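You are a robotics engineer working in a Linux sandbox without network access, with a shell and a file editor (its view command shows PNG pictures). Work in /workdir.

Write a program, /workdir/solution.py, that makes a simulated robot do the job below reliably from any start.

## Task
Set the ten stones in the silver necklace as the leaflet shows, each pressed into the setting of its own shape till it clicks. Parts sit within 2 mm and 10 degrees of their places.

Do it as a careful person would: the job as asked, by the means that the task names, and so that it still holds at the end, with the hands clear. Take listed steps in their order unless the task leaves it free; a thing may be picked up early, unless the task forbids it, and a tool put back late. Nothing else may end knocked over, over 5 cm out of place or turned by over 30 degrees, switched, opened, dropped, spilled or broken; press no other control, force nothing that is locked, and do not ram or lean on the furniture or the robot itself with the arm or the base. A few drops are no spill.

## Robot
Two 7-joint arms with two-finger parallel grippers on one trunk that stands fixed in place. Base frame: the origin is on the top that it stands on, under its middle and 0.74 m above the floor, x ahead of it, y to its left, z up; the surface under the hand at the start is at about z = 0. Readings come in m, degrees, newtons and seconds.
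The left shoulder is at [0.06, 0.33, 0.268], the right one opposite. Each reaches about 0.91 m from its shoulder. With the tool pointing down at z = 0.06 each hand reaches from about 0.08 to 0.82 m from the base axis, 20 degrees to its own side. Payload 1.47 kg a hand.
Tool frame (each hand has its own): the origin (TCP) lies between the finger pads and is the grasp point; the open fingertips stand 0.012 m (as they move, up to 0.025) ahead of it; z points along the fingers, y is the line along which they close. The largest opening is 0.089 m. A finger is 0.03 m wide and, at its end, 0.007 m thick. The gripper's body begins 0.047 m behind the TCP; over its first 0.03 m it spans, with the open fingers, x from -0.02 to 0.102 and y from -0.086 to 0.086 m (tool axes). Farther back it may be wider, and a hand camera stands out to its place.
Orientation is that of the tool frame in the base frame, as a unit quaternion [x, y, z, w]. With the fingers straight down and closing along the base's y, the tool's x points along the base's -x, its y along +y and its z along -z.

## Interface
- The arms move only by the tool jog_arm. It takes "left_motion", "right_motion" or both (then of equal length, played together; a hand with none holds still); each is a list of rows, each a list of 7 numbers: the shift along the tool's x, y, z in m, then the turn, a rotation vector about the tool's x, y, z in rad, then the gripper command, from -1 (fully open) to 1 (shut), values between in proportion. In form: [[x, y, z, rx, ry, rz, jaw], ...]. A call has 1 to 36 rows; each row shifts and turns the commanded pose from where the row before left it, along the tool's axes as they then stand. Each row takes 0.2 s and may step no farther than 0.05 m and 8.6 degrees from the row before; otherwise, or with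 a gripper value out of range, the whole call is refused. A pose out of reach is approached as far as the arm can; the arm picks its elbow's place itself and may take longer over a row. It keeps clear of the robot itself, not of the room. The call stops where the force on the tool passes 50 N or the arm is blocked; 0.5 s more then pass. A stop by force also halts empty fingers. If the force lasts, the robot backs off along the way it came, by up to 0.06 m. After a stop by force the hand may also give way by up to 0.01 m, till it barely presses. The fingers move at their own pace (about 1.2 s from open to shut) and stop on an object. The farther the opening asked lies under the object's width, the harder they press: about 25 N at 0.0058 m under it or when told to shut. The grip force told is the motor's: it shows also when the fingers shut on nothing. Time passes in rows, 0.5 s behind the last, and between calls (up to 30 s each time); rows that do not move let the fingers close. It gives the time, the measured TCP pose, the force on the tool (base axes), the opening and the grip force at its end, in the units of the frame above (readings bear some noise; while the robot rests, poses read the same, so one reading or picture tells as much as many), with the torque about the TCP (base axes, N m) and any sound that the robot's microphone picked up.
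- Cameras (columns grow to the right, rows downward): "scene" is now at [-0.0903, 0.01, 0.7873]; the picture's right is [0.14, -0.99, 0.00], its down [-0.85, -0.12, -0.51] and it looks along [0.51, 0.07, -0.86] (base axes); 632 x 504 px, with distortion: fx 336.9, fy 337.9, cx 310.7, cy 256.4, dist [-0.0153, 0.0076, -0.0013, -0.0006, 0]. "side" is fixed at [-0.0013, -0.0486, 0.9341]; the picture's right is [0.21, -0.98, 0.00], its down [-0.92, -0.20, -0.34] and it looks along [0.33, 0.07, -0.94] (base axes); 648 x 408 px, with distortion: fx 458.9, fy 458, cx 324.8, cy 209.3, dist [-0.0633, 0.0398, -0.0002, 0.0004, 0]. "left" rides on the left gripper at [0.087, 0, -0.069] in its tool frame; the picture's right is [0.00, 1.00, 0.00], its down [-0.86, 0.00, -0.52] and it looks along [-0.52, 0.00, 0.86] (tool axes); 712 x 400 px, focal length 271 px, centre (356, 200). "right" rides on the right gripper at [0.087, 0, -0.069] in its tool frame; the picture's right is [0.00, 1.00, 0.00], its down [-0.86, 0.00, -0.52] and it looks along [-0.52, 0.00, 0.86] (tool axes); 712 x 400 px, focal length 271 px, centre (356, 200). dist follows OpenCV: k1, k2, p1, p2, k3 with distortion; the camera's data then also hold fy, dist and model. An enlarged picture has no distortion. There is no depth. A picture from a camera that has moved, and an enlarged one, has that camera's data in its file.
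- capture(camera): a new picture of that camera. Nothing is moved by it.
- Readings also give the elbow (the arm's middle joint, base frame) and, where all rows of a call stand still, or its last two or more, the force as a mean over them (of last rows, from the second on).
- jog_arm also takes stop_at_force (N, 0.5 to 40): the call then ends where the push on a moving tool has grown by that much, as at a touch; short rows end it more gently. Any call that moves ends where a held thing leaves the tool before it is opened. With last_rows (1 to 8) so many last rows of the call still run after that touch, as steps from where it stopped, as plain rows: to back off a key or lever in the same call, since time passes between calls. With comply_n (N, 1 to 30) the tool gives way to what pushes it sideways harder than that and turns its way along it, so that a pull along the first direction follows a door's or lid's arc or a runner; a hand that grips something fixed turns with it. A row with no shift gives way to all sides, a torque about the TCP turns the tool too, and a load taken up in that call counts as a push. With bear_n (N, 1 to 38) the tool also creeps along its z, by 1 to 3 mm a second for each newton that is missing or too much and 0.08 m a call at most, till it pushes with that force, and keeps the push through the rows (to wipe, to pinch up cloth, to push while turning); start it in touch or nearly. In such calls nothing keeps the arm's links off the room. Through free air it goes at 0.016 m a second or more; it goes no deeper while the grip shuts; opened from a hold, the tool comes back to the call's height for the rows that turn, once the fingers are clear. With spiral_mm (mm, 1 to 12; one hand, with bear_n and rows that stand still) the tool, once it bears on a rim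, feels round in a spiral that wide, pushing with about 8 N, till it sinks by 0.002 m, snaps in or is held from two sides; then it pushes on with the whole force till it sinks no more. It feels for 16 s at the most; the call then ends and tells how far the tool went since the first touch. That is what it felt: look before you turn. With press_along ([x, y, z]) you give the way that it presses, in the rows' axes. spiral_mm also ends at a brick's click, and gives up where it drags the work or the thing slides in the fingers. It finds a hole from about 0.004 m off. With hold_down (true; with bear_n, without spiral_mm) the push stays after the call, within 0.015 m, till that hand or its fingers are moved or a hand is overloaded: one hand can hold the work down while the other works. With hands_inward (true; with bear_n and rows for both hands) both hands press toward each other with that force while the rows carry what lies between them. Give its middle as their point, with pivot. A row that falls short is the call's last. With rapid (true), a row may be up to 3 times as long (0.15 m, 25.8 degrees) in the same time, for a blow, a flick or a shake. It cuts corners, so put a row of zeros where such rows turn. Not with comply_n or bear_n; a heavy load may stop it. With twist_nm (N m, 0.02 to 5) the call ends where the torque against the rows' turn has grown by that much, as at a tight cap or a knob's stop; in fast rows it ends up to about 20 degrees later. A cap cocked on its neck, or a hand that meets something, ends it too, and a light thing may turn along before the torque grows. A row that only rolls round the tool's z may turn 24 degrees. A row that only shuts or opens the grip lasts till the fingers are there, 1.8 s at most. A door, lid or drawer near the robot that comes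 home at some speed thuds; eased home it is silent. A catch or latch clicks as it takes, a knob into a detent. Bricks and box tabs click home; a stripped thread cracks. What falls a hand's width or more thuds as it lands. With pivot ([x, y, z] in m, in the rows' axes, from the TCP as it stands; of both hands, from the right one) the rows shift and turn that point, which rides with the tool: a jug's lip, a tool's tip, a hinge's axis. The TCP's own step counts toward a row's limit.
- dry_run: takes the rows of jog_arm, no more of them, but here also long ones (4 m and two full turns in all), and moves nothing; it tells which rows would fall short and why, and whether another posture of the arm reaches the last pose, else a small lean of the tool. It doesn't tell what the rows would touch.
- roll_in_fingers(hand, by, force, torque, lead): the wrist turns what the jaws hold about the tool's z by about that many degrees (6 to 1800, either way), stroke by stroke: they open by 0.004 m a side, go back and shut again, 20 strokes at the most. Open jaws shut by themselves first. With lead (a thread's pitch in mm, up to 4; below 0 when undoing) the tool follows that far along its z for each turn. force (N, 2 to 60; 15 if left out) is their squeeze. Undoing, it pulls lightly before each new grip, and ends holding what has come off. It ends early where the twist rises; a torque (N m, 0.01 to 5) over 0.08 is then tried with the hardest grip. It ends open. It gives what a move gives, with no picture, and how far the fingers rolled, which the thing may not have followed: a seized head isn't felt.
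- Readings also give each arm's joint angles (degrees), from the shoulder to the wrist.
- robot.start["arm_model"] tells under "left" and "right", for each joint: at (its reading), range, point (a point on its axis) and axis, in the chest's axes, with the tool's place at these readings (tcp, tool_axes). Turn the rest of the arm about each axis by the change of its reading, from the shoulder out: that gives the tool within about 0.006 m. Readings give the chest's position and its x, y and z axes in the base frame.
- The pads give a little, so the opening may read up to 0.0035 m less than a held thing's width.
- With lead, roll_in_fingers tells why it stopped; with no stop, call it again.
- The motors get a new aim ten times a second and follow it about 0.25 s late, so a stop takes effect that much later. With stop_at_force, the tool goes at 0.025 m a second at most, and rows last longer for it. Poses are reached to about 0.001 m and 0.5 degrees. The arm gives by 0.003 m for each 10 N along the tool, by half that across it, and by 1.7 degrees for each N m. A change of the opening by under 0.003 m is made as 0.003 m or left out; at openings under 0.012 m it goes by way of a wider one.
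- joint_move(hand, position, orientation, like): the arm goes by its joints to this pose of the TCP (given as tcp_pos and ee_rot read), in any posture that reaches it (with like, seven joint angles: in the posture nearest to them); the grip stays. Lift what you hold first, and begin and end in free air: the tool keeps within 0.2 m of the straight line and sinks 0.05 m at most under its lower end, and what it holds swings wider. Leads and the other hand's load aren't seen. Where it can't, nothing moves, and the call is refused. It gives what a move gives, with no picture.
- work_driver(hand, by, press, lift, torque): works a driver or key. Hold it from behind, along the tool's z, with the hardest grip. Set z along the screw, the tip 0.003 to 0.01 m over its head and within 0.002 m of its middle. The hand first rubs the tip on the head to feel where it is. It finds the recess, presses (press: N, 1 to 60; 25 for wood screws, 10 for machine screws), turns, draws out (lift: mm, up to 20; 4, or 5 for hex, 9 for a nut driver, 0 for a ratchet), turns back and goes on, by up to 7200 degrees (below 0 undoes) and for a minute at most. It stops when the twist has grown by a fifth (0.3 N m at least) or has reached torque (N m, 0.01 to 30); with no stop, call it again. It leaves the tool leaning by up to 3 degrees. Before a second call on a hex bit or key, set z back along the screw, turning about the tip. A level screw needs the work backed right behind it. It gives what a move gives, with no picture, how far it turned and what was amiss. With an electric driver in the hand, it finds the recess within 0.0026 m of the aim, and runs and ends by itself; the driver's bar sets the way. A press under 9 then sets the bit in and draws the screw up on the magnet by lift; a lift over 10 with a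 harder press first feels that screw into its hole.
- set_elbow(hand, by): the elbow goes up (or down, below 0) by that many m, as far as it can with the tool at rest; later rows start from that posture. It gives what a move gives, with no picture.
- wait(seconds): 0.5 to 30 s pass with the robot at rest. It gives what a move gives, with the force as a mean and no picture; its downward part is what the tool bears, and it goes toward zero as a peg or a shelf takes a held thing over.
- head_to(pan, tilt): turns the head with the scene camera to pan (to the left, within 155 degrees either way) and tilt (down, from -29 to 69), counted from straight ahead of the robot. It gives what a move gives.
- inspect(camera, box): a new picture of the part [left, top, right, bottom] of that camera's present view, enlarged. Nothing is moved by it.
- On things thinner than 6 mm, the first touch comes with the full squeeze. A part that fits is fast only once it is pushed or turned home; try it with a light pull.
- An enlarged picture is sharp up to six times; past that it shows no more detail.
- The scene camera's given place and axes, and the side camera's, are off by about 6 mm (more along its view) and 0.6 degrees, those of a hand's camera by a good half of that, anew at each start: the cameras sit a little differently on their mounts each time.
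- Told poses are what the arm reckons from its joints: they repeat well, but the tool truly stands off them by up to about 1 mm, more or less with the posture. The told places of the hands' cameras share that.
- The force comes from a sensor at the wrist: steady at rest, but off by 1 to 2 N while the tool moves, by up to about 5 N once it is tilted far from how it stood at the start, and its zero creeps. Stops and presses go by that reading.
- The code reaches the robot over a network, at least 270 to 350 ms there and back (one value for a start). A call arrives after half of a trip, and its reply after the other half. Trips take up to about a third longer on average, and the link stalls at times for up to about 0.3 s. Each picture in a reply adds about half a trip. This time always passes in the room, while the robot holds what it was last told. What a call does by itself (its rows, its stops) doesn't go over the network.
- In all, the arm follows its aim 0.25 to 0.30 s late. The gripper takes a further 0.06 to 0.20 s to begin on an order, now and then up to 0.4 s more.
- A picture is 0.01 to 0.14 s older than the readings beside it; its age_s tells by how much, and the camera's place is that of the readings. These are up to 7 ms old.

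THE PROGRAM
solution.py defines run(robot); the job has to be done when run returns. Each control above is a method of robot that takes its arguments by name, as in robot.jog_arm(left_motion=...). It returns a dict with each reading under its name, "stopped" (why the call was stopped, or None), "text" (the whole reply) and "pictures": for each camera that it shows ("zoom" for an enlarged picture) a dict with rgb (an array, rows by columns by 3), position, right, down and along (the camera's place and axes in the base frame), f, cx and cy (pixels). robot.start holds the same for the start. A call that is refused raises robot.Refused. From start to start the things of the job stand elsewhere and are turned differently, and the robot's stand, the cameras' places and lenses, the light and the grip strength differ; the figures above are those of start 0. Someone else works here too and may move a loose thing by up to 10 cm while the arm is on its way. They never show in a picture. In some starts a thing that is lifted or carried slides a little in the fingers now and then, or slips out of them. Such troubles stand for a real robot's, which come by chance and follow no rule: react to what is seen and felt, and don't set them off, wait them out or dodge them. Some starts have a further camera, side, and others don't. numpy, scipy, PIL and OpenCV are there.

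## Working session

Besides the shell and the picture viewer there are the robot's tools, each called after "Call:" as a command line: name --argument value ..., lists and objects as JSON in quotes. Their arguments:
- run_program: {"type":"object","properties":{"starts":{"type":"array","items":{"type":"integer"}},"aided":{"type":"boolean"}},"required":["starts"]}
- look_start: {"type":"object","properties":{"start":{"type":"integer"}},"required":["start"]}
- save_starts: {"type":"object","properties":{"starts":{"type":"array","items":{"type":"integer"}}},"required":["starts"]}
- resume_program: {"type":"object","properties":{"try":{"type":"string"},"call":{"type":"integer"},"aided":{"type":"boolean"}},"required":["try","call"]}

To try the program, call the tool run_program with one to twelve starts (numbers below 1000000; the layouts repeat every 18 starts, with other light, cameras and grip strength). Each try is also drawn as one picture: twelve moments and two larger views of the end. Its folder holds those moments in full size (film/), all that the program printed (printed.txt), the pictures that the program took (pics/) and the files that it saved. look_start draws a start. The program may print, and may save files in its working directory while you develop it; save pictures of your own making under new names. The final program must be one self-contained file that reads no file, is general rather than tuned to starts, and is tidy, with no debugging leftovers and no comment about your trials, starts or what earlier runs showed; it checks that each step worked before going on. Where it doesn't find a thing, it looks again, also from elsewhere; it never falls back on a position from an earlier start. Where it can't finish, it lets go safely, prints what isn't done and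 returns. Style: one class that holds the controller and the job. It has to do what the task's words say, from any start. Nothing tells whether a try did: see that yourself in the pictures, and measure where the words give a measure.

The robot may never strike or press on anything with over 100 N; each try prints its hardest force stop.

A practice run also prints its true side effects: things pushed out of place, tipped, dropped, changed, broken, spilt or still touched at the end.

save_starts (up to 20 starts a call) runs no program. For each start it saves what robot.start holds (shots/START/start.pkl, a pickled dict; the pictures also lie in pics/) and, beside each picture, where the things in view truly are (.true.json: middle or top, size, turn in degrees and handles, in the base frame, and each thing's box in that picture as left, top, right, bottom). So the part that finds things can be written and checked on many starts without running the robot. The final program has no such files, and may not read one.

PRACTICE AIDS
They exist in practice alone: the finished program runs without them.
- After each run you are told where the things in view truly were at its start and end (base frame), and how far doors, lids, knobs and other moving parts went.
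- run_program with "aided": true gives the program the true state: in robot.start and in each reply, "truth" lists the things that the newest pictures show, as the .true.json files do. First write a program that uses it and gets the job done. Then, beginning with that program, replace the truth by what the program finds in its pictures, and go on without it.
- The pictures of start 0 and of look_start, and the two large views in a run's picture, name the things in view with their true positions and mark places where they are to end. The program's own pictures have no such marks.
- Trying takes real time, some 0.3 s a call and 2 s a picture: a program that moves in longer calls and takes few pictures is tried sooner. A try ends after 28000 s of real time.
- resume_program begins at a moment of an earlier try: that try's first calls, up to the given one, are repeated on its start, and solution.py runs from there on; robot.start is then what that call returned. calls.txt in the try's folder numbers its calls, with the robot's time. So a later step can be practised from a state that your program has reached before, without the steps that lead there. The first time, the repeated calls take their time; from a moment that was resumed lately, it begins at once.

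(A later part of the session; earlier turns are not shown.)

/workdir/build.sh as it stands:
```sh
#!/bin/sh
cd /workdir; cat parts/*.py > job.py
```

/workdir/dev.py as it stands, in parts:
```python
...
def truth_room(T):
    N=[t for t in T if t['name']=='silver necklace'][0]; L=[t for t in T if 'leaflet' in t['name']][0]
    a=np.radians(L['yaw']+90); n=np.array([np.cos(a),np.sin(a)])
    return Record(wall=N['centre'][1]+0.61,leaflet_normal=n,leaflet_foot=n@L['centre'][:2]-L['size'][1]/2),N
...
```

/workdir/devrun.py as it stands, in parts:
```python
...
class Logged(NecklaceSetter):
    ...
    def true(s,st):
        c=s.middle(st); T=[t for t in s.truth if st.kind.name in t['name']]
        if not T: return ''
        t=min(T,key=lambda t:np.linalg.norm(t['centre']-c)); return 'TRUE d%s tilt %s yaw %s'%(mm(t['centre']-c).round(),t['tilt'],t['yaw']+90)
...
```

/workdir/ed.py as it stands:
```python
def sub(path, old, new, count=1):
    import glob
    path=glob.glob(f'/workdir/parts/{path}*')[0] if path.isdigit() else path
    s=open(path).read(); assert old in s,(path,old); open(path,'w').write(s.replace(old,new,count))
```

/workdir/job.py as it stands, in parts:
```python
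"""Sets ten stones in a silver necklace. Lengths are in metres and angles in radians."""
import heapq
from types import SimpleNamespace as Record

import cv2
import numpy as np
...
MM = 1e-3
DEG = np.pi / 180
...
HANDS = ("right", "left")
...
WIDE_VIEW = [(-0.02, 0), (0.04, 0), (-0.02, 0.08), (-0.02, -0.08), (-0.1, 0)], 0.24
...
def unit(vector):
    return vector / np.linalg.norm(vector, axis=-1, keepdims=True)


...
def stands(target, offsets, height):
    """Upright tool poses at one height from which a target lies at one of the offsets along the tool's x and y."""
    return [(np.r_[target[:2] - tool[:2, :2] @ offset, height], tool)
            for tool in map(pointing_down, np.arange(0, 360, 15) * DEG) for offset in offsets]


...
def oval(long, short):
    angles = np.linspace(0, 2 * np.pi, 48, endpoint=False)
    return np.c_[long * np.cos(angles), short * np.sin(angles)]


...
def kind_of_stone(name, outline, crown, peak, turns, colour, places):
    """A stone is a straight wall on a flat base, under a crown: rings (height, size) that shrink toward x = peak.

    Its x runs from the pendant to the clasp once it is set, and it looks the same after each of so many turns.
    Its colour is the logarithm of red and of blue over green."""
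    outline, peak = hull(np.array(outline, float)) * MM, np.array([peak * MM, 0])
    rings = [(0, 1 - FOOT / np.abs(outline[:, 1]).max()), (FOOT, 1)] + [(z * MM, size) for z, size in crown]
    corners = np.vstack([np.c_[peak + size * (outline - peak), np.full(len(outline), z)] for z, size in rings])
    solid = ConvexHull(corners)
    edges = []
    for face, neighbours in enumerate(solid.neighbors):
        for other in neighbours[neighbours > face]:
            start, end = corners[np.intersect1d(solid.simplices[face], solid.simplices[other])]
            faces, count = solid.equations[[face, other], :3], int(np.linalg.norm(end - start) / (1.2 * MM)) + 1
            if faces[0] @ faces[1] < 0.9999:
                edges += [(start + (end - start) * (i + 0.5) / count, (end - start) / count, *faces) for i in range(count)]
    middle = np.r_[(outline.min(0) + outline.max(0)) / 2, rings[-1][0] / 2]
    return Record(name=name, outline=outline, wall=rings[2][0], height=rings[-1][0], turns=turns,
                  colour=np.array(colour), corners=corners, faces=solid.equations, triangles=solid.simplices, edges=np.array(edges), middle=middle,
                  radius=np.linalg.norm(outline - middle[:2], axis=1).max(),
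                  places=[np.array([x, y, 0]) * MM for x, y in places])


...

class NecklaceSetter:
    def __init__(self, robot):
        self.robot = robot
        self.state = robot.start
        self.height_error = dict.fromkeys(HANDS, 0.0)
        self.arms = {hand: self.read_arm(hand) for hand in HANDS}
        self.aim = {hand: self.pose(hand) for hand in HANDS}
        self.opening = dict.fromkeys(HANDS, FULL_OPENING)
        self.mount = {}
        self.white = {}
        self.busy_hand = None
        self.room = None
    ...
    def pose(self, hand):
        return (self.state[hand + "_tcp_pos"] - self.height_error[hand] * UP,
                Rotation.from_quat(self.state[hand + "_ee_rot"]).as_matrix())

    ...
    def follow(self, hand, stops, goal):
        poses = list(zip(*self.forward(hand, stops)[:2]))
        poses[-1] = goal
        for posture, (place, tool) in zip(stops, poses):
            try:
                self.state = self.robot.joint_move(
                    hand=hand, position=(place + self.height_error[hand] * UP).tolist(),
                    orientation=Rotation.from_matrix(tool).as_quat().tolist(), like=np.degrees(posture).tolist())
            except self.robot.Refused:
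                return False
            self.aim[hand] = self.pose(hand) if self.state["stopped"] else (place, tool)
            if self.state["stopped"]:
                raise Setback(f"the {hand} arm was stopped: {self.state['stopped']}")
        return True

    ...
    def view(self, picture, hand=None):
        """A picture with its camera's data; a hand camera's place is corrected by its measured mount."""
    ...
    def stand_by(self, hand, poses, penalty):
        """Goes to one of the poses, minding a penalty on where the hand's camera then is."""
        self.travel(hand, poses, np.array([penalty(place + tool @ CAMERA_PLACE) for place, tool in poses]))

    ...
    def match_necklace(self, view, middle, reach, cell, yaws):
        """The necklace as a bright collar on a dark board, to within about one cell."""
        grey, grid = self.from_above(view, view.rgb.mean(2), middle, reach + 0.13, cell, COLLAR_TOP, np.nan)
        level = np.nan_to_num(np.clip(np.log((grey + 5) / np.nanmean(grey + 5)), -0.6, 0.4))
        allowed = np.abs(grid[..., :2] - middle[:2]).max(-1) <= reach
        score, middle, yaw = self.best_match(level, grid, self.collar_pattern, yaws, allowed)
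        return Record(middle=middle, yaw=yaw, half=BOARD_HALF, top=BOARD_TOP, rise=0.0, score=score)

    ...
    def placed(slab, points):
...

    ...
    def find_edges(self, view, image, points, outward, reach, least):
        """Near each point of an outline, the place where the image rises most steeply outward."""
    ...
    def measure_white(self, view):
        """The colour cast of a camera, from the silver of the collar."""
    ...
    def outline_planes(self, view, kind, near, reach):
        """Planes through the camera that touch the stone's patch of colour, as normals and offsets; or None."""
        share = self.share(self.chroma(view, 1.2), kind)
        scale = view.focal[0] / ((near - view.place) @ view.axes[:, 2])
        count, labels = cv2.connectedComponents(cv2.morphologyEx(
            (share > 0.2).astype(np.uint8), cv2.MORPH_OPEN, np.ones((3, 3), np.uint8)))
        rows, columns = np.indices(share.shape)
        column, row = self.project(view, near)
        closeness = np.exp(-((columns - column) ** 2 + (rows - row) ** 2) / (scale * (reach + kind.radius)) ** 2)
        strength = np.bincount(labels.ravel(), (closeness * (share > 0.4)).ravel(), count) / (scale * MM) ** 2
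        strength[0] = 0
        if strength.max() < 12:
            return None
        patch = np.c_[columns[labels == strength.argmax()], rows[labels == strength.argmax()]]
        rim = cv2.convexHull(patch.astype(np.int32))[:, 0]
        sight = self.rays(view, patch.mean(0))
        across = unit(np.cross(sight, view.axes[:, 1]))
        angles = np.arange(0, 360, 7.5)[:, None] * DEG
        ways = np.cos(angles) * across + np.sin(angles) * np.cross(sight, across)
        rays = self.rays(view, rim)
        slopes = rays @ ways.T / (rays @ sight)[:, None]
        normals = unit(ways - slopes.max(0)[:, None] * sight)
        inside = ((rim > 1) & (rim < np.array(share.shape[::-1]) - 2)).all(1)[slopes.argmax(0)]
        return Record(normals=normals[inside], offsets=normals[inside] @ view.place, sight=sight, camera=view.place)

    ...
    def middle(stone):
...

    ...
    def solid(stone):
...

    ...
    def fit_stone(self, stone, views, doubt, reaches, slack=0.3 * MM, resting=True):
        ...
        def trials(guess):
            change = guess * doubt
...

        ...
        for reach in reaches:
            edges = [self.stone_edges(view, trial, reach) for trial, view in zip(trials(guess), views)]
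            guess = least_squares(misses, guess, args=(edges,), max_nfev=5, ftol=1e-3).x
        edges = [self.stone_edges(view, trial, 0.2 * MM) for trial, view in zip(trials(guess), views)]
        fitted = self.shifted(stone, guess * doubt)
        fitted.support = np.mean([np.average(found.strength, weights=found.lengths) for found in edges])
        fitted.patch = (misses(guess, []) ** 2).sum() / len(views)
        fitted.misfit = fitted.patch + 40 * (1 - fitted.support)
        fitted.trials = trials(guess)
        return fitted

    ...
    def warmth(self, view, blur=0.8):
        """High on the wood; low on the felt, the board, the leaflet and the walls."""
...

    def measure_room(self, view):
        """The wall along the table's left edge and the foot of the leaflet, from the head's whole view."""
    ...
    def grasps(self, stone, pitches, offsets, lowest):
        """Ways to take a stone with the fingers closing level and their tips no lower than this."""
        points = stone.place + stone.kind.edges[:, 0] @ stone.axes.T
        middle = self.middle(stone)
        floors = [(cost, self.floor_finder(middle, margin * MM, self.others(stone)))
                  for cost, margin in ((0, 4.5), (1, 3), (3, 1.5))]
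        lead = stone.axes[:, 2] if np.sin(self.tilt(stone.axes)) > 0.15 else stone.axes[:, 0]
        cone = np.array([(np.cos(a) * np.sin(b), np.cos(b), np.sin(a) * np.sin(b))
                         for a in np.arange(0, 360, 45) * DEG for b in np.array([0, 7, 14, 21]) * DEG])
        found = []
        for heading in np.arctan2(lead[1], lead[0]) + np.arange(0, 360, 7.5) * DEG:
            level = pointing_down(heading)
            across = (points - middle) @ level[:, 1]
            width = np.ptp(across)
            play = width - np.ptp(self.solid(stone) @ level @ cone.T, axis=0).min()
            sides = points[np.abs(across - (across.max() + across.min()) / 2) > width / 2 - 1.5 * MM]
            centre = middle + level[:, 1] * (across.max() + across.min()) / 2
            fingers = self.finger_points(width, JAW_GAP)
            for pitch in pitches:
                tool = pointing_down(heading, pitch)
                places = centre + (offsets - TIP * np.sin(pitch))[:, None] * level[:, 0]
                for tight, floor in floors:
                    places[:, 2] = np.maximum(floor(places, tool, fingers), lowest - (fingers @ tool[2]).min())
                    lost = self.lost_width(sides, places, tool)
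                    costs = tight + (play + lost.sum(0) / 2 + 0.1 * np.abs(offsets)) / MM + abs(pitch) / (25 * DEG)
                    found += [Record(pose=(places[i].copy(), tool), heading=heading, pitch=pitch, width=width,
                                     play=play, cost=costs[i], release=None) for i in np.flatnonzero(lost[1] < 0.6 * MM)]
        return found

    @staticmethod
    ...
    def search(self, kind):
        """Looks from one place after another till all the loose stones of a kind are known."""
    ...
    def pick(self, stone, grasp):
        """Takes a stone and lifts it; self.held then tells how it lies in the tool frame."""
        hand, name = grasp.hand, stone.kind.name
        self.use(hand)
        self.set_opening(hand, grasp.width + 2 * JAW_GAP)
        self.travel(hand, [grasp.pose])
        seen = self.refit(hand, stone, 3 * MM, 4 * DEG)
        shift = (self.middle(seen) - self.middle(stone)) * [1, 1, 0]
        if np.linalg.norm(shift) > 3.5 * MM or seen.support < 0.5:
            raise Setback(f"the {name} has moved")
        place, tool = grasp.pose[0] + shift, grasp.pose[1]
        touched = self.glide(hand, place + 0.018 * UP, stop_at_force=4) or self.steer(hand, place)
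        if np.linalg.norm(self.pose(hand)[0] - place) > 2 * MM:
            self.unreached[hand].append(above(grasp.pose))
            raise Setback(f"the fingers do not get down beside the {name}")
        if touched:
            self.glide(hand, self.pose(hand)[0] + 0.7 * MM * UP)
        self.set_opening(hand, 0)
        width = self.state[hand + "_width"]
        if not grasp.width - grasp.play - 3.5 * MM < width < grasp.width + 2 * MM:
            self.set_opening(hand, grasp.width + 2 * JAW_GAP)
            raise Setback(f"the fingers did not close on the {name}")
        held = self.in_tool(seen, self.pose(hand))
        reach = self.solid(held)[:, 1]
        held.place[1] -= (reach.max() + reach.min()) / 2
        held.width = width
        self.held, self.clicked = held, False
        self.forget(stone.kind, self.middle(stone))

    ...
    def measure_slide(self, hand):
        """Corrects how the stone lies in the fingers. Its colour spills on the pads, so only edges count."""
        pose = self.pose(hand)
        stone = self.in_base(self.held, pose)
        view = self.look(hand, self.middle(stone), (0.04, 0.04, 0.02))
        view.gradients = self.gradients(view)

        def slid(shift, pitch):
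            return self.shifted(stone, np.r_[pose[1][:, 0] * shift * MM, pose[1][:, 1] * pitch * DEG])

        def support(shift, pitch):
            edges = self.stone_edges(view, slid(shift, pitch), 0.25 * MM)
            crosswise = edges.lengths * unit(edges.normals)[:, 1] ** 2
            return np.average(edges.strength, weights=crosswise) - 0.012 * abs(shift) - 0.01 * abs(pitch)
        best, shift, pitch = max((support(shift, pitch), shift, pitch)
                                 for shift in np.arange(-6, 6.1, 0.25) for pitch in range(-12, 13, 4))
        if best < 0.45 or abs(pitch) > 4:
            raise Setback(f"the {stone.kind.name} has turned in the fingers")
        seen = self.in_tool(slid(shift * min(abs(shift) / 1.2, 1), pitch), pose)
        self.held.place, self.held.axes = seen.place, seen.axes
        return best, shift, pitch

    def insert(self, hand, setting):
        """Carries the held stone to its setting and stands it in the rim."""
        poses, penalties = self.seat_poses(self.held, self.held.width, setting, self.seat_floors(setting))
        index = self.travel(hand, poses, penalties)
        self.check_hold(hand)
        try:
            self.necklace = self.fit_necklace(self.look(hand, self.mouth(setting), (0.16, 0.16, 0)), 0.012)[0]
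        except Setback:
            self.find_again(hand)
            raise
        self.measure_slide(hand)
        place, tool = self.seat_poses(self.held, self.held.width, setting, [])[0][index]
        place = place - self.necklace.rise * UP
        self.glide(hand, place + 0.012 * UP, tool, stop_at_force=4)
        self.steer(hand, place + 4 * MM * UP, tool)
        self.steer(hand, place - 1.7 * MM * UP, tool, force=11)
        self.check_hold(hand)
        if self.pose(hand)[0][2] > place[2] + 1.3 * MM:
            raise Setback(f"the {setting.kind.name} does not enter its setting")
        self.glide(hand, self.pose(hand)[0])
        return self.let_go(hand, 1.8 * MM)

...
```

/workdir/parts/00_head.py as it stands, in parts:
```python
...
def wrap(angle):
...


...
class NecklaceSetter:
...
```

```bash
cd /workdir && cat > t_slidestat.py <<'E'
import glob,re
for d in sorted(glob.glob('runs/02[036]_start*')):
    try: L=open(d+'/out.txt').read().splitlines()
    except: continue
    for i,l in enumerate(L):
        m=re.search(r'slide sup (\S+) shift (\S+) pitch (\S+)',l)
        if m and abs(float(m[2]))>=1.0:
            nxt=L[i+1:i+8]
            lg=[x for x in nxt if 'let go' in x][:1]; sb=[x for x in nxt[:4] if 'SETBACK' in x][:1]; rf=[x for x in nxt if 'refit' in x][:1]
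            kind=[x for x in L[:i] if '== work' in x][-1].split()[4]
            print(d[5:],kind[:4],m[1],m[2],m[3],'|',sb and sb[0][-50:-15] or '',re.sub(r'.*let go (\[[^\]]*\]).*off (\[[^\]]*\]).*',r'\2',lg[0]) if lg else '',re.sub(r'.*refit (\[[^\]]*\]).*',r'\1',rf[0]) if rf else '')
E
python t_slidestat.py; grep -h "slide sup" runs/02[036]_start*/out.txt | wc -l; grep -h SETBACK runs/02[036]_start*/out.txt | cut -d' ' -f4- | sed -E 's/(turquoise|amber|amethyst|jade|lapis|carnelian)/X/; s/(left|right)/H/' | cut -c1-70 | sort | uniq -c | sort -rn
```

```text
020_start37 turq 0.75 1.00 0 |  [ 0.2 -0.6 -1.6] [ 0.3 -0.6 -0. ]
020_start39 ambe 0.80 1.25 0 |  [ 0.5 -0.2 -1.9] [-0.3  0.  -0. ]
020_start39 amet 0.78 1.00 0 |  [-0.3 -0.2 -2.2] [ 0.3  0.1 -0. ]
020_start39 jade 0.64 -1.25 0 |  [-0.2 -0.9 -0.9] [ 1.9  0.7 -0. ]
020_start39 carn 0.64 -1.00 0 |  [-0.7 -0.  -1.8] [ 1.1  0.6 -0. ]
020_start40 ambe 0.74 -1.50 0 |  [ 0.1 -0.3 -1. ] [ 0.7  0.2 -0. ]
020_start40 amet 0.65 -1.75 0 |  [ 0.1 -0.5 -1.9] [ 0.6  0.6 -0. ]
020_start40 lapi 0.66 -1.00 0 |  [-0.1 -0.6 -1.8] [ 0.3 -0.7 -0. ]
020_start40 carn 0.63 -1.00 0 |  [-0.2  0.1 -1.6] [ 0.8  0.2 -0. ]
020_start41 turq 0.73 1.00 0 |  [ 0.4 -0.4 -2.2] [-0.1 -0.6 -0. ]
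020_start41 ambe 0.65 1.00 0 |  [ 0.6 -0.4 -1.9] [-0.4  0.2 -0. ]
020_start48 turq 0.83 -1.75 0 |  [-0.1 -0.1 -1.6] [ 0.7 -0.2 -0. ]
020_start48 jade 0.88 2.75 0 | s SETBACK something is in the way o [ 73.2 -37.8  -2.1] 
020_start48 lapi 0.67 1.00 0 |  [-0.1  0.3 -2.2] [ 0.1  0.1 -0. ]
020_start48 carn 0.64 1.25 0 |  [ 0.5  1.  -1.2] [ 0.2 -0.7 -0. ]
020_start52 ambe 0.64 1.25 0 |  [ 1.1 -0.9 -2.1] [-0.8 -1.  -0. ]
023_start42 turq 0.88 1.75 0 |  [ 0.6  0.5 -2. ] [-0.5  0.5 -0. ]
023_start42 jade 0.82 1.25 0 |  [ 0.8 -0.5 -2.4] [-1.   0.1 -0. ]
023_start42 lapi 0.70 1.00 0 | he lapis does not enter its setting [ 72.7 -37.5  -3. ] [ 0.3  0.1 -0. ]
023_start43 jade 0.90 1.75 0 |  [ 0.6 -0.  -2.6] [-0.2  0.5 -0. ]
023_start45 turq 0.75 -1.25 0 |  [ 0.3  0.2 -1.8] [ 0.1  0.8 -0. ]
023_start46 ambe 0.74 1.00 0 |  [ 0.2  0.1 -1.9] [ 0.1  0.  -0. ]
023_start46 carn 0.76 1.00 0 |  [ 0.6 -0.3 -1.5] [ 0.6  0.6 -0. ]
023_start47 amet 0.81 1.50 0 |  [ 1.2 -0.1 -2.2] [-1.3 -0.1 -0. ]
023_start49 jade 0.88 1.25 0 |  [ 0.9 -0.  -1.8] [ 0.4 -0.3 -0. ]
023_start49 lapi 0.70 -1.00 0 |  [ 0.4 -0.8 -2.3] [0.3 0.8 0. ]
023_start49 carn 0.75 1.75 0 |  [ 0.6  0.2 -2.2] [-0.1 -0.3 -0. ]
026_start36 turq 0.79 2.25 0 |  [ 0.5  0.6 -1.6] [ 0.1  0.5 -0. ]
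026_start36 jade 0.61 1.25 0 | the jade does not enter its setting [73.7 37.9 -5.5] [-0.1  0.  -0. ]
026_start36 jade 0.68 -1.75 0 |  [-0.7 -0.1 -1.6] [1.  0.6 0. ]
026_start36 jade 0.71 -1.50 0 |  [-0.4  0.3 -1.5] [0.6 0.9 0. ]
026_start38 turq 0.66 1.75 0 |  [ 1.5 -0.4 -1.5] [-0.9  0.  -0. ]
026_start38 lapi 0.79 -1.00 0 |  [-0.4 -0.6 -2. ] [-0.2  0.  -0. ]
026_start38 carn 0.61 1.00 0 |  [-0.4 -0.4 -1.5] [1.2 0.6 0. ]
026_start43 ambe 0.74 1.25 0 |  [ 0.9  0.1 -1.5] [-0.3 -0.1 -0. ]
026_start44 lapi 0.79 2.25 0 | he lapis does not enter its setting [73.3 38.5 -3.5] 
026_start44 lapi 0.67 2.00 0 | he lapis does not enter its setting [ 72.9 -38.   -3.5] 
026_start50 ambe 0.82 1.25 0 |  [ 0.9 -0.1 -1.8] [-0.3  0.4  0. ]
026_start50 amet 0.77 -1.75 0 |  [ 0.5  0.3 -2.3] [ 1.  -0.5 -0. ]
026_start50 jade 0.82 -2.00 0 |  [-0.1 -0.2 -1.9] [ 0.6  0.5 -0. ]
026_start50 lapi 0.55 -1.00 0 |  [-0.4  0.1 -1.9] [ 0.3  0.2 -0. ]
026_start50 carn 0.62 -1.25 0 |  [-0.3  0.4 -1.4] [ 0.3  0.7 -0. ]
026_start51 turq 0.58 -1.50 0 |  [ 0.2 -0.5 -1.3] [ 0.5 -0.6 -0. ]
026_start51 ambe 0.73 1.50 0 |  [ 0.6 -0.5 -2.3] [-1.  -0.3 -0. ]
026_start51 amet 0.65 -1.00 0 |  [ 0.6 -0.7 -1.3] [ 0.3 -0.6 -0. ]
026_start53 amet 0.73 1.00 0 |  [ 0.1 -0.7 -1.6] [ 0.6  0.7 -0. ]
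026_start53 lapi 0.76 1.75 0 |  [ 0.1 -0.1 -2.5] [ 0.6  0.2 -0. ]
198
     12 the H arm finds no free way
      6 the X does not enter its setting work_on/insert
      6 the H arm finds no free way work_on/pick/pick/travel
      5 the fingers met something beside the X work_on/pick/pick
      5 the H arm was stopped: stopped (left hand): the held thing left the wo
      3 the fingers did not close on the X work_on/pick/pick
      3 the X is not where it was
      3 the H arm was stopped: stopped (right hand): the held thing left t wor
      2 the X is not where it was work_on/pick/pick/refit/refit/close_up
      2 the X is not where it was work_on/examine/close_up
      2 the X did not click
      1 the necklace's edges are not clear work_on/insert/fit_necklace/fit_nec
      1 the X does not enter its setting
      1 the H arm was stopped: stopped (right hand): the held thing left the t
      1 something is in the way over the setting
```

```bash
cd /workdir && cp -r parts parts_v2 && awk 'length>120{print FILENAME": "FNR": "length": "$0}' parts/*.py; python -m pyflakes job.py 2>&1 | head; python -m pycodestyle --max-line-length=120 job.py 2>&1 | head -5; for f in parts/*.py; do echo "$f: [$(head -1 $f | cut -c1-30)] ... [$(tail -1 $f | cut -c1-30)]"; done
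```

```text
parts/00_head.py: 110: 123:                 edges += [(start + (end - start) * (i + 0.5) / count, (end - start) / count, *faces) for i in range(count)]
parts/00_head.py: 113: 147:                   colour=np.array(colour), corners=corners, faces=solid.equations, triangles=solid.simplices, edges=np.array(edges), middle=middle,
parts/00_head.py: 119: 126:     return [(wall + up * (height - wall), size) for up, size in ((0, 1), (0.35, 0.91), (0.65, 0.74), (0.88, 0.46), (1, 0.12))]
parts/00_head.py: 130: 121:     kind_of_stone("lapis", oval(9, 9)[4::8], [(8.3, 1), (12, 0.62)], 0, 6, (-0.4, 1.1), [(4.15, 81.38), (4.15, -81.38)]),
parts/45_survey.py: 45: 122:         found, pixels, normals = self.find_edges(view, self.warmth(view), self.placed(pad, points), outward, reach, 0.025)
parts/50_grasp.py: 66: 121:                                      play=play, cost=costs[i], release=None) for i in np.flatnonzero(lost[1] < 0.6 * MM)]
parts/55_find.py: 39: 124:             self.stand_by(hand, stands(target, [(0, 0)], 0.095), lambda camera: -20 * unit((camera - target)[:2]) @ way[:2])
parts/55_find.py: 46: 125:         self.stand_by(hand, stands(target, *WIDE_VIEW), lambda camera: 30 * abs(np.linalg.norm((camera - target)[:2]) - 0.1))
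parts/55_find.py: 55: 121:         if np.linalg.norm(necklace.middle - self.necklace.middle) + 0.1 * abs(necklace.yaw - self.necklace.yaw) > 4 * MM:
parts/55_find.py: 111: 123:         near = min((other.at for other in self.spots if other.kind is kind and np.linalg.norm(other.at - spot.at) < 0.025),
python3.13: No module named pyflakes
python3.13: No module named pycodestyle
parts/00_head.py: ["""Sets ten stones in a silver] ... []
parts/10_motion.py: [    # ------------------------] ... []
parts/20_camera.py: [    # ------------------------] ... []
parts/25_room.py: [    # ------------------------] ... []
parts/30_necklace.py: [    # ------------------------] ... []
parts/40_stones.py: [    # ------------------------] ... []
parts/45_survey.py: [    # ------------------------] ... []
parts/50_grasp.py: [] ... [        return min(filter(None]
parts/55_find.py: [] ... [                              ]
parts/60_job.py: [] ... [    NecklaceSetter(robot).run(]
```

```bash
cd /workdir && python - <<'E'
import ast,re,collections
src=open('job.py').read(); t=ast.parse(src)
words=collections.Counter(re.findall(r'[A-Za-z_]\w*',src))
for n in ast.walk(t):
    if isinstance(n,ast.FunctionDef):
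        if words[n.name]<2: print('unused def',n.name)
        stores={x.id for x in ast.walk(n) if isinstance(x,ast.Name) and isinstance(x.ctx,ast.Store)}|{a.arg for a in n.args.args}
        loads={x.id for x in ast.walk(n) if isinstance(x,ast.Name) and isinstance(x.ctx,ast.Load)}
        u=stores-loads-{'_','self'}
        if u: print(n.name,'unused',u)
for n in t.body:
    if isinstance(n,ast.Assign):
        for x in n.targets:
            if isinstance(x,ast.Name) and words[x.id]<2: print('const',x.id)
attrs=collections.Counter(x.attr for x in ast.walk(t) if isinstance(x,ast.Attribute) and isinstance(x.ctx,ast.Load))
for x in ast.walk(t):
    if isinstance(x,ast.Attribute) and isinstance(x.ctx,ast.Store) and not attrs[x.attr]: print('attr never read',x.attr,x.lineno)
    if isinstance(x,ast.Call) and getattr(x.func,'id','')=='Record':
        for k in x.keywords:
            if k.arg and not attrs[k.arg]: print('field never read',k.arg,x.lineno)
E
```

```text
unused def __init__
pick unused {'tool'}
field never read camera 726
attr never read trials 825
```

```bash
cd /workdir && cat > e_tidy.py <<'E'
from ed import sub
import glob
sub('00','"""Sets ten stones in a silver necklace. Lengths are in metres and angles in radians."""',
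'''"""Sets ten stones in a silver necklace.

The necklace is found with the head's camera and measured with those of the hands. Each stone is found by its colour,
turned upright if need be, stood in the setting of its shape and pressed with shut fingers till it clicks.
Lengths are in metres and angles in radians."""''')
sub('00','''            if faces[0] @ faces[1] < 0.9999:
                edges += [(start + (end - start) * (i + 0.5) / count, (end - start) / count, *faces) for i in range(count)]
''','''            if faces[0] @ faces[1] < 0.9999:
                step = (end - start) / count
                edges += [(start + step * (i + 0.5), step, *faces) for i in range(count)]
''')
sub('00','''                  colour=np.array(colour), corners=corners, faces=solid.equations, triangles=solid.simplices, edges=np.array(edges), middle=middle,
                  radius=np.linalg.norm(outline - middle[:2], axis=1).max(),
''','''                  colour=np.array(colour), corners=corners, faces=solid.equations, triangles=solid.simplices,
                  edges=np.array(edges), middle=middle, radius=np.linalg.norm(outline - middle[:2], axis=1).max(),
''')
sub('00','''    return [(wall + up * (height - wall), size) for up, size in ((0, 1), (0.35, 0.91), (0.65, 0.74), (0.88, 0.46), (1, 0.12))]
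''','''    """The rings of a rounded crown."""
    profile = (0, 1), (0.35, 0.91), (0.65, 0.74), (0.88, 0.46), (1, 0.12)
    return [(wall + up * (height - wall), size) for up, size in profile]
''')
sub('00','''    kind_of_stone("lapis", oval(9, 9)[4::8], [(8.3, 1), (12, 0.62)], 0, 6, (-0.4, 1.1), [(4.15, 81.38), (4.15, -81.38)]),
''','''    kind_of_stone("lapis", oval(9, 9)[4::8],
                  [(8.3, 1), (12, 0.62)], 0, 6, (-0.4, 1.1), [(4.15, 81.38), (4.15, -81.38)]),
''')
sub('00','''class NecklaceSetter:
''','''class NecklaceSetter:
    """The controller of both arms, the finding of things in pictures, and the job."""

''')
sub('45','''        found, pixels, normals = self.find_edges(view, self.warmth(view), self.placed(pad, points), outward, reach, 0.025)
''','''        found, pixels, normals = self.find_edges(
            view, self.warmth(view), self.placed(pad, points), outward, reach, 0.025)
''')
sub('50','''                    found += [Record(pose=(places[i].copy(), tool), heading=heading, pitch=pitch, width=width,
                                     play=play, cost=costs[i], release=None) for i in np.flatnonzero(lost[1] < 0.6 * MM)]
''','''                    found += [Record(pose=(places[i].copy(), tool), heading=heading, pitch=pitch, width=width,
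                                     play=play, cost=costs[i], release=None)
                              for i in np.flatnonzero(lost[1] < 0.6 * MM)]
''')
sub('55','''            self.stand_by(hand, stands(target, [(0, 0)], 0.095), lambda camera: -20 * unit((camera - target)[:2]) @ way[:2])
''','''            self.stand_by(hand, stands(target, [(0, 0)], 0.095),
                          lambda camera: -20 * unit((camera - target)[:2]) @ way[:2])
''')
sub('55','''        self.stand_by(hand, stands(target, *WIDE_VIEW), lambda camera: 30 * abs(np.linalg.norm((camera - target)[:2]) - 0.1))
''','''        self.stand_by(hand, stands(target, *WIDE_VIEW),
                      lambda camera: 30 * abs(np.linalg.norm((camera - target)[:2]) - 0.1))
''')
sub('55','''        if np.linalg.norm(necklace.middle - self.necklace.middle) + 0.1 * abs(necklace.yaw - self.necklace.yaw) > 4 * MM:
''','''        shift = np.linalg.norm(necklace.middle - self.necklace.middle) + 0.1 * abs(necklace.yaw - self.necklace.yaw)
        if shift > 4 * MM:
''')
sub('55','''        near = min((other.at for other in self.spots if other.kind is kind and np.linalg.norm(other.at - spot.at) < 0.025),
                   key=lambda at: np.linalg.norm(at - spot.at), default=spot.at)
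''','''        alike = [other.at for other in self.spots if other.kind is kind and np.linalg.norm(other.at - spot.at) < 0.025]
        near = min(alike, key=lambda at: np.linalg.norm(at - spot.at), default=spot.at)
''')
sub('60','''        place, tool = grasp.pose[0] + shift, grasp.pose[1]
''','''        place = grasp.pose[0] + shift
''')
sub('60','''        return best, shift, pitch
''','')
sub('60','''        if self.pose(hand)[0][2] > place[2] + 1.3 * MM:
''','''        if self.pose(hand)[0][2] > place[2] + 1.3 * MM and not self.clicked:
''')
sub('40',', sight=sight, camera=view.place)',', sight=sight)')
sub('40','''        fitted.trials = trials(guess)
''','')
sub('10','''{self.state['stopped']}")''','''{str(self.state['stopped']).split(';')[0]}")''')
for f in sorted(glob.glob('/workdir/parts/*.py')):
    s=open(f).read().strip('\n')+'\n'
    open(f,'w').write(s+('' if '60_' in f else '\n'))
E
python e_tidy.py && ./build.sh && awk 'length>120{print FILENAME": "FNR": "length}' job.py; grep -n -B3 -A2 "# ----" job.py | grep -c . ; grep -n "# ----" job.py | awk -F: '{print length($2)}' | sort | uniq -c; grep -n "    def \|^def " -A1 job.py | awk '/def /{d=$0; getline; if ($0 !~ /"""/) print d}'
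```

```text
76
      3 82
      8 83
48:def unit(vector):
74:def wrap(angle):
78:def oval(long, short):
163:    def __init__(self, robot):
189:    def read_arm(self, hand):
199:    def pose(self, hand):
203:    def joints(self, hand):
367:    def follow(self, hand, stops, goal):
382:    def jog(self, hand, rows, **options):
406:    def rise(self, hand):
411:    def set_opening(self, hand, opening):
443:    def mounted(view, mount):
462:    def rays(view, pixels):
490:    def slabs(self):
499:        def outline(slab, corners):
515:        def height(points):
526:        def penalty(camera):
558:    def collar_pattern(points):
576:    def placed(slab, points):
580:    def moved(slab, change):
675:        def misses(guess):
696:    def chroma(self, view, blur):
746:    def middle(stone):
750:    def solid(stone):
764:        def soft(gap, size):
811:        def trials(guess):
815:        def misses(guess, edges):
888:    def on_table(self, points):
895:    def pad_pattern(points):
899:    def pad_edges(self, view, pad, reach):
907:    def fit_pad(self, view, pad):
911:    def match_pad(self, view, middle):
948:    def mouth(self, setting):
969:        def floor(places, tool, fingers):
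974:    def others(self, stone):
978:    def tilt(axes):
1020:    def in_tool(stone, pose):
1025:    def in_base(held, pose):
1044:    def seat_floors(self, setting):
1086:        def releases(grasp):
1183:    def note_stones(self, view):
1187:    def forget(self, kind, near):
1207:        def trouble(hand):
1316:    def check_hold(self, hand):
1347:        def slid(shift, pitch):
1350:        def support(shift, pitch):
1411:    def finish(self, setting):
1502:    def run(self):
1514:def run(robot):
```

```bash
cd /workdir && ls shots | tr '\n' ' '; cat t_sur.py; cat dev.py
```

```text
0 1 10 11 12 13 14 15 16 17 2 3 4 5 6 7 8 9 from dev import *
M=pickle.load(open('mounts.pkl','rb')); PE=[]
for n,D in datasets():
    j=NecklaceSetter(Dummy); T=D['truth']; R,N=truth_room(T); N=np.array(N['centre'][:2]); t0=time.time()
    out=[]
    for v in (unpack(D['start']),unpack(D['scene'][2])):
        j.necklace=j.match_necklace(v,np.array([0.35,0.0]),0.3,4*MM,np.arange(-180,180,5)*DEG); j.measure_white(v)
        v.place=v.place+np.r_[N-j.necklace.middle,0]; sh=N-j.necklace.middle; j.necklace.middle=N
        j.measure_room(v); r=j.room; p=np.array([0.5,N[1]])
        out+=['wall %.0f'%((r.wall-R.wall)/MM),'foot %.0f %.0f'%(((r.leaflet_foot-p@r.leaflet_normal)-(R.leaflet_foot-p@R.leaflet_normal))/MM,np.degrees(r.leaflet_normal[1]-R.leaflet_normal[1]))]
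    V=[unpack(v) for v in D['scene'][:2]]; j.pads=[]; sp=[]
    for v,dy in zip(V,(0.24,-0.24)):
        v.place=v.place+np.r_[sh,0]; j.pads+=j.match_pad(v,N+[0,dy]); out.append('%.2f'%j.last)
    TP=sorted([t for t in T if 'pad' in t['name']],key=lambda t:-t['centre'][1])
    for p,t in zip(j.pads,TP): out.append(str(np.r_[(p.middle-t['centre'][:2])/MM,p.yaw/DEG-t['yaw']-90].round(0)))
    sp=j.merged(sum((j.spot_stones(v) for v in V),[]))
    d=[min((np.linalg.norm(s.at[:2]-t['centre'][:2]) for s in sp if s.kind.name in t['name']),default=1) for t in stones(T)]
    print(n,*out,len(sp),'maxd %.0f'%(max(d)/MM),'minarea %.1f'%min(s.area for s in sp),round(time.time()-t0,1))
    for h in HANDS: j.measure_white(j.mounted(unpack(D['calib'][h][2]),M[n,h]))
    for s in D['stones']:
        v=j.mounted(unpack(s['views'][0]),M[n,s['hand']]); c=np.array(s['truth']['centre']); i=int(c[1]<N[1]); t=TP[i]
        p=j.fit_pad(v,j.pads[i]); tp=Record(middle=np.array(t['centre'][:2]),yaw=np.radians(t['yaw']+90),half=PAD_HALF)
        e=j.pad_edges(v,p,1.5*MM); m=j.edge_misses(v,p,e)
        if abs(j.outside(tp,c))<0.03: PE.append(((j.outside(p,c)-j.outside(tp,c))/MM,len(m),np.median(m),np.median(abs(m))))
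print(np.percentile(PE,[0,5,50,95,100],axis=0).round(2))
import pickle,json,time,numpy as np
from job import *
np.set_printoptions(precision=4,suppress=True,linewidth=170)
def truth_room(T):
    N=[t for t in T if t['name']=='silver necklace'][0]; L=[t for t in T if 'leaflet' in t['name']][0]
    a=np.radians(L['yaw']+90); n=np.array([np.cos(a),np.sin(a)])
    return Record(wall=N['centre'][1]+0.61,leaflet_normal=n,leaflet_foot=n@L['centre'][:2]-L['size'][1]/2),N
def extra(st): return [l for l in st['text'].split('\n') if not l.startswith(('left','right','chest','head','time'))]
def pack(v):
    d=dict(vars(v)); d['rgb']=cv2.imencode('.png',v.rgb)[1]; return d
def unpack(d):
    v=Record(**d); v.rgb=cv2.imdecode(d['rgb'],1)
    if v.hand and not hasattr(v,'grip'):
        a=np.radians(31.08); CR=np.array([[0,1,0],[-np.cos(a),0,-np.sin(a)],[-np.sin(a),0,np.cos(a)]]).T
        tool=v.told[1]@CR.T; v.grip=(v.told[0]-tool@CAMERA_PLACE,tool); v.opening=0.03
    return v
def true_slabs(j,T):
    def slab(t,top): return Record(middle=np.array(t['centre'][:2]),yaw=np.radians(t['yaw']+90),half=np.array(t['size'][1::-1])/2,top=top,rise=0.0)
    j.necklace=[slab(t,0.020) for t in T if t['name']=='silver necklace'][0]
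    j.pads={i:slab(t,0.008) for i,t in enumerate(T) if 'pad' in t['name']}
def stones(T): return [t for t in T if not any(k in t['name'] for k in ('necklace','pad'))]

import glob
class Dummy:
    start=pickle.load(open('/workdir/shots/0/start.pkl','rb'))
def datasets():
    for f in sorted(glob.glob('/workdir/runs/01[23]_*/data.pkl')):
        yield int(f.split('start')[1].split('/')[0]),pickle.load(open(f,'rb'))

def views(run):
    with open(glob.glob(f'/workdir/runs/{run}*/views.pkl')[0],'rb') as f:
        while True:
            try: d=pickle.load(f)
            except EOFError: return
            d=Record(**d)
            if d.held: d.held=Record(**{**d.held,'kind':[k for k in KINDS if k.name==d.held['kind']][0]})
            yield d
```

Call:
save_starts --starts '[1000,1001,1002,1003,1004,1005,1006,1007,1008,1009,1010,1011,1012,1013,1014,1015,1016,1017,1018,1019]'

```text
shots/1000: start.pkl, pics/000_scene.true.json, pics/000_right.true.json, pics/000_left.true.json, pics/000_side.true.json
shots/1001: start.pkl, pics/000_scene.true.json, pics/000_right.true.json, pics/000_left.true.json, pics/000_side.true.json
shots/1002: start.pkl, pics/000_scene.true.json, pics/000_right.true.json, pics/000_left.true.json, pics/000_side.true.json
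shots/1003: start.pkl, pics/000_scene.true.json, pics/000_right.true.json, pics/000_left.true.json, pics/000_side.true.json
shots/1004: start.pkl, pics/000_scene.true.json, pics/000_right.true.json, pics/000_left.true.json, pics/000_side.true.json
shots/1005: start.pkl, pics/000_scene.true.json, pics/000_right.true.json, pics/000_left.true.json, pics/000_side.true.json
shots/1006: start.pkl, pics/000_scene.true.json, pics/000_right.true.json, pics/000_left.true.json, pics/000_side.true.json
shots/1007: start.pkl, pics/000_scene.true.json, pics/000_right.true.json, pics/000_left.true.json, pics/000_side.true.json
shots/1008: start.pkl, pics/000_scene.true.json, pics/000_right.true.json, pics/000_left.true.json, pics/000_side.true.json
shots/1009: start.pkl, pics/000_scene.true.json, pics/000_right.true.json, pics/000_left.true.json, pics/000_side.true.json
shots/1010: start.pkl, pics/000_scene.true.json, pics/000_right.true.json, pics/000_left.true.json, pics/000_side.true.json
shots/1011: start.pkl, pics/000_scene.true.json, pics/000_right.true.json, pics/000_left.true.json, pics/000_side.true.json
shots/1012: start.pkl, pics/000_scene.true.json, pics/000_right.true.json, pics/000_left.true.json, pics/000_side.true.json
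shots/1013: start.pkl, pics/000_scene.true.json, pics/000_right.true.json, pics/000_left.true.json, pics/000_side.true.json
shots/1014: start.pkl, pics/000_scene.true.json, pics/000_right.true.json, pics/000_left.true.json, pics/000_side.true.json
shots/1015: start.pkl, pics/000_scene.true.json, pics/000_right.true.json, pics/000_left.true.json, pics/000_side.true.json
shots/1016: start.pkl, pics/000_scene.true.json, pics/000_right.true.json, pics/000_left.true.json, pics/000_side.true.json
shots/1017: start.pkl, pics/000_scene.true.json, pics/000_right.true.json, pics/000_left.true.json, pics/000_side.true.json
shots/1018: start.pkl, pics/000_scene.true.json, pics/000_right.true.json, pics/000_left.true.json, pics/000_side.true.json
shots/1019: start.pkl, pics/000_scene.true.json, pics/000_right.true.json, pics/000_left.true.json, pics/000_side.true.json
```

```bash
cd /workdir && export OMP_NUM_THREADS=1 OPENBLAS_NUM_THREADS=1 && cat > t_first.py <<'E'
from dev import *
import sys
for d in sorted(glob.glob('shots/*'),key=lambda s:int(s[6:])):
    if int(d[6:])<int(sys.argv[1]): continue
    class R: start=pickle.load(open(d+'/start.pkl','rb'))
    T=[]
    for f in glob.glob(d+'/pics/*.true.json'):
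        x=json.load(open(f)); T+=x if isinstance(x,list) else x.get('things',x.get('truth'))
    Rm,N=truth_room(T); j=NecklaceSetter(R); out=[]
    for cam in ('scene','side','right','left'):
        if cam not in R.start['pictures']: out.append(cam+' -'); continue
        v=j.view(R.start['pictures'][cam],cam if cam in HANDS else None)
        n=j.match_necklace(v,np.array([0.35,0]),0.3,4*MM,np.arange(0,360,5)*DEG)
        out.append('%s %.2f d%3.0f a%4.0f'%(cam,n.score,np.linalg.norm(n.middle-N['centre'][:2])/MM,wrap(n.yaw-np.radians(N['yaw']+90))/DEG))
        if cam=='scene':
            j.necklace=n; j.measure_white(v); j.measure_room(v); r=j.room; p=np.array([0.5,N['centre'][1]])
            out.append('wall %4.0f foot %4.0f %3.0f'%((r.wall-Rm.wall)/MM,((r.leaflet_foot-p@r.leaflet_normal)-(Rm.leaflet_foot-p@Rm.leaflet_normal))/MM,np.degrees(r.leaflet_normal[1]-Rm.leaflet_normal[1])))
    print(d[6:],np.round(N['centre'][:2],3),N['yaw'],' | '.join(out))
E
python t_first.py 0
```

```text
0 [0.36 0.02] -90.0 scene 0.84 d  8 a   0 | wall    6 foot    6   0 | side 0.90 d  7 a   0 | right 0.54 d  4 a   0 | left 0.89 d  4 a   0
1 [ 0.31 -0.03] -90.0 scene 0.79 d  7 a   0 | wall   -4 foot   -6  -1 | side 0.84 d  7 a   0 | right 0.34 d353 a  70 | left 0.68 d  4 a   0
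2 [0.36 0.02] -90.0 scene 0.83 d 10 a   0 | wall   -2 foot   11  -1 | side 0.84 d 15 a   0 | right 0.90 d  7 a   0 | left 0.81 d  4 a   0
3 [0.36 0.02] -90.0 scene 0.84 d  6 a   0 | wall    6 foot    9  -1 | side 0.87 d  7 a   0 | right 0.88 d  4 a   0 | left 0.34 d163 a-180
4 [ 0.31 -0.03] -90.0 scene 0.82 d  4 a   0 | wall   16 foot    5  -2 | side 0.81 d 10 a   0 | right 0.32 d 19 a  10 | left 0.58 d  4 a   0
5 [0.26 0.02] -90.0 scene 0.89 d 10 a   0 | wall    6 foot   15   0 | side 0.88 d  4 a   0 | right 0.35 d357 a  15 | left 0.36 d391 a-150
6 [ 0.31 -0.03] -90.0 scene 0.86 d 12 a   0 | wall    4 foot   17   0 | side 0.93 d  2 a   0 | right 0.67 d  6 a   0 | left 0.42 d359 a -55
7 [ 0.31 -0.03] -90.0 scene 0.82 d  8 a   0 | wall   -8 foot   -6   0 | side 0.87 d  4 a   0 | right 0.34 d344 a  15 | left 0.32 d211 a 175
8 [ 0.26 -0.08] -90.0 scene 0.87 d  8 a   0 | wall  -10 foot    0  -1 | side 0.88 d  2 a   0 | right 0.45 d  7 a   0 | left 0.32 d334 a-160
9 [ 0.31 -0.03] -90.0 scene 0.87 d  7 a   0 | wall    4 foot    7   0 | side 0.92 d 10 a   0 | right 0.79 d  2 a   0 | left 0.75 d  4 a   0
10 [ 0.36 -0.03] -90.0 scene 0.83 d  6 a   0 | wall    8 foot   10   0 | side 0.88 d  3 a   0 | right 0.88 d  3 a   0 | left 0.86 d  3 a   0
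11 [0.31 0.02] -90.0 scene 0.83 d  6 a   0 | wall   26 foot    5  -1 | side 0.92 d  6 a   0 | right 0.34 d315 a -70 | left 0.91 d  0 a   0
12 [ 0.26 -0.03] -90.0 scene 0.87 d 10 a   0 | wall   -8 foot   13   0 | side 0.86 d 12 a   0 | right 0.32 d326 a  90 | left 0.37 d  6 a   0
13 [0.36 0.02] -90.0 scene 0.83 d 15 a   0 | wall   -2 foot   18   1 | side 0.83 d  4 a   0 | right 0.89 d  4 a   0 | left 0.80 d  4 a   0
14 [ 0.31 -0.03] -90.0 scene 0.87 d 13 a   0 | wall   16 foot   17   1 | side 0.68 d  2 a   0 | right 0.66 d  2 a   0 | left 0.32 d195 a-180
15 [ 0.31 -0.03] -90.0 scene 0.84 d 12 a   0 | wall   -4 foot  -13   0 | side 0.90 d  7 a   0 | right 0.30 d254 a -45 | left 0.42 d406 a-145
16 [0.26 0.02] -90.0 scene 0.84 d 10 a   0 | wall   -2 foot    6   1 | side 0.89 d  2 a   0 | right 0.33 d309 a 130 | left 0.37 d301 a-140
17 [0.31 0.12] -90.0 scene 0.77 d  4 a   0 | wall   -6 foot    5   0 | side 0.61 d  6 a   0 | right 0.27 d343 a -65 | left 0.70 d  4 a   0
1000 [ 0.36 -0.03] -90.0 scene 0.83 d 12 a   0 | wall   16 foot   -8  -1 | side 0.88 d 14 a   0 | right 0.85 d  3 a   0 | left 0.69 d  3 a   0
1001 [0.31 0.02] -90.0 scene 0.82 d 12 a   0 | wall   20 foot   18  -1 | side 0.88 d  4 a   0 | right 0.57 d  0 a   0 | left 0.58 d  4 a   0
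1002 [ 0.26 -0.03] -90.0 scene 0.91 d  8 a   0 | wall    8 foot   -4  -1 | side 0.94 d  3 a   0 | right 0.37 d338 a  70 | left 0.40 d315 a-170
1003 [0.36 0.02] -90.0 scene 0.48 d  4 a   0 | wall    2 foot  -71  -1 | side 0.87 d  7 a   0 | right 0.89 d  4 a   0 | left 0.36 d224 a-180
1004 [ 0.31 -0.03] -90.0 scene 0.80 d 15 a   0 | wall   28 foot    6  -1 | side 0.92 d 10 a   0 | right 0.68 d  4 a   0 | left 0.47 d  4 a   0
1005 [ 0.31 -0.03] -90.0 scene 0.83 d  4 a   0 | wall   -8 foot   -6  -1 | side 0.90 d  6 a   0 | right 0.32 d 18 a  10 | left 0.45 d  7 a   0
1006 [0.26 0.02] -90.0 scene 0.86 d 13 a   0 | wall   14 foot   -5   0 | side 0.89 d  2 a   0 | right 0.35 d412 a  70 | left 0.33 d212 a -60
1007 [0.31 0.12] -90.0 scene 0.86 d  9 a   0 | wall   -6 foot   11  -1 | side 0.87 d  4 a   0 | right 0.32 d204 a   0 | left 0.35 d241 a-180
1008 [0.36 0.02] -90.0 scene 0.83 d 10 a   0 | wall   21 foot   12  -1 | side 0.89 d  4 a   0 | right 0.91 d  4 a   0 | left 0.77 d  4 a   0
1009 [ 0.31 -0.03] -90.0 scene 0.85 d 18 a   0 | wall  -20 foot    5   0 | side 0.90 d  7 a   0 | right 0.77 d 10 a   0 | left 0.37 d323 a-135
1010 [0.36 0.02] -90.0 scene 0.84 d 16 a   0 | wall   18 foot  -10  -1 | side 0.90 d  2 a   0 | right 0.48 d  8 a  20 | left 0.89 d 10 a   0
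1011 [0.36 0.02] -90.0 scene 0.80 d  4 a   0 | wall    2 foot    7   0 | side 0.85 d  7 a   0 | right 0.83 d  4 a   0 | left 0.66 d  4 a   0
1012 [ 0.31 -0.03] -90.0 scene 0.88 d  8 a   0 | wall   -4 foot   -6  -1 | side 0.84 d  7 a   0 | right 0.36 d364 a  50 | left 0.43 d346 a -50
1013 [0.26 0.02] -90.0 scene 0.85 d  2 a   0 | wall    2 foot    1  -1 | side 0.89 d  7 a   0 | right 0.34 d348 a -60 | left 0.38 d384 a-150
1014 [ 0.31 -0.03] -90.0 scene 0.84 d  4 a   0 | wall    8 foot    8  -2 | side 0.90 d  8 a   0 | right 0.73 d  4 a   0 | left 0.38 d335 a -90
1015 [ 0.31 -0.03] -90.0 scene 0.87 d 10 a   0 | wall    8 foot   12  -1 | side 0.91 d  2 a   0 | right 0.34 d188 a  -5 | left 0.75 d  2 a   0
1016 [ 0.26 -0.08] -90.0 scene 0.81 d 28 a   0 | wall  -14 foot   25   0 | side 0.76 d  4 a   0 | right 0.42 d  2 a   0 | left 0.31 d221 a -60
1017 [ 0.31 -0.03] -90.0 scene 0.85 d 10 a   0 | wall   -8 foot  -10  -1 | side 0.88 d  2 a   0 | right 0.72 d  2 a   0 | left 0.39 d340 a -65
1018 [ 0.36 -0.03] -90.0 scene 0.80 d  3 a   0 | wall    0 foot   -2  -1 | side 0.88 d  3 a   0 | right 0.61 d  3 a   0 | left 0.51 d  3 a   0
1019 [0.31 0.02] -90.0 scene 0.85 d  4 a   0 | wall    2 foot    5  -1 | side 0.90 d  6 a   0 | right 0.61 d  0 a   0 | left 0.36 d312 a-140
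```

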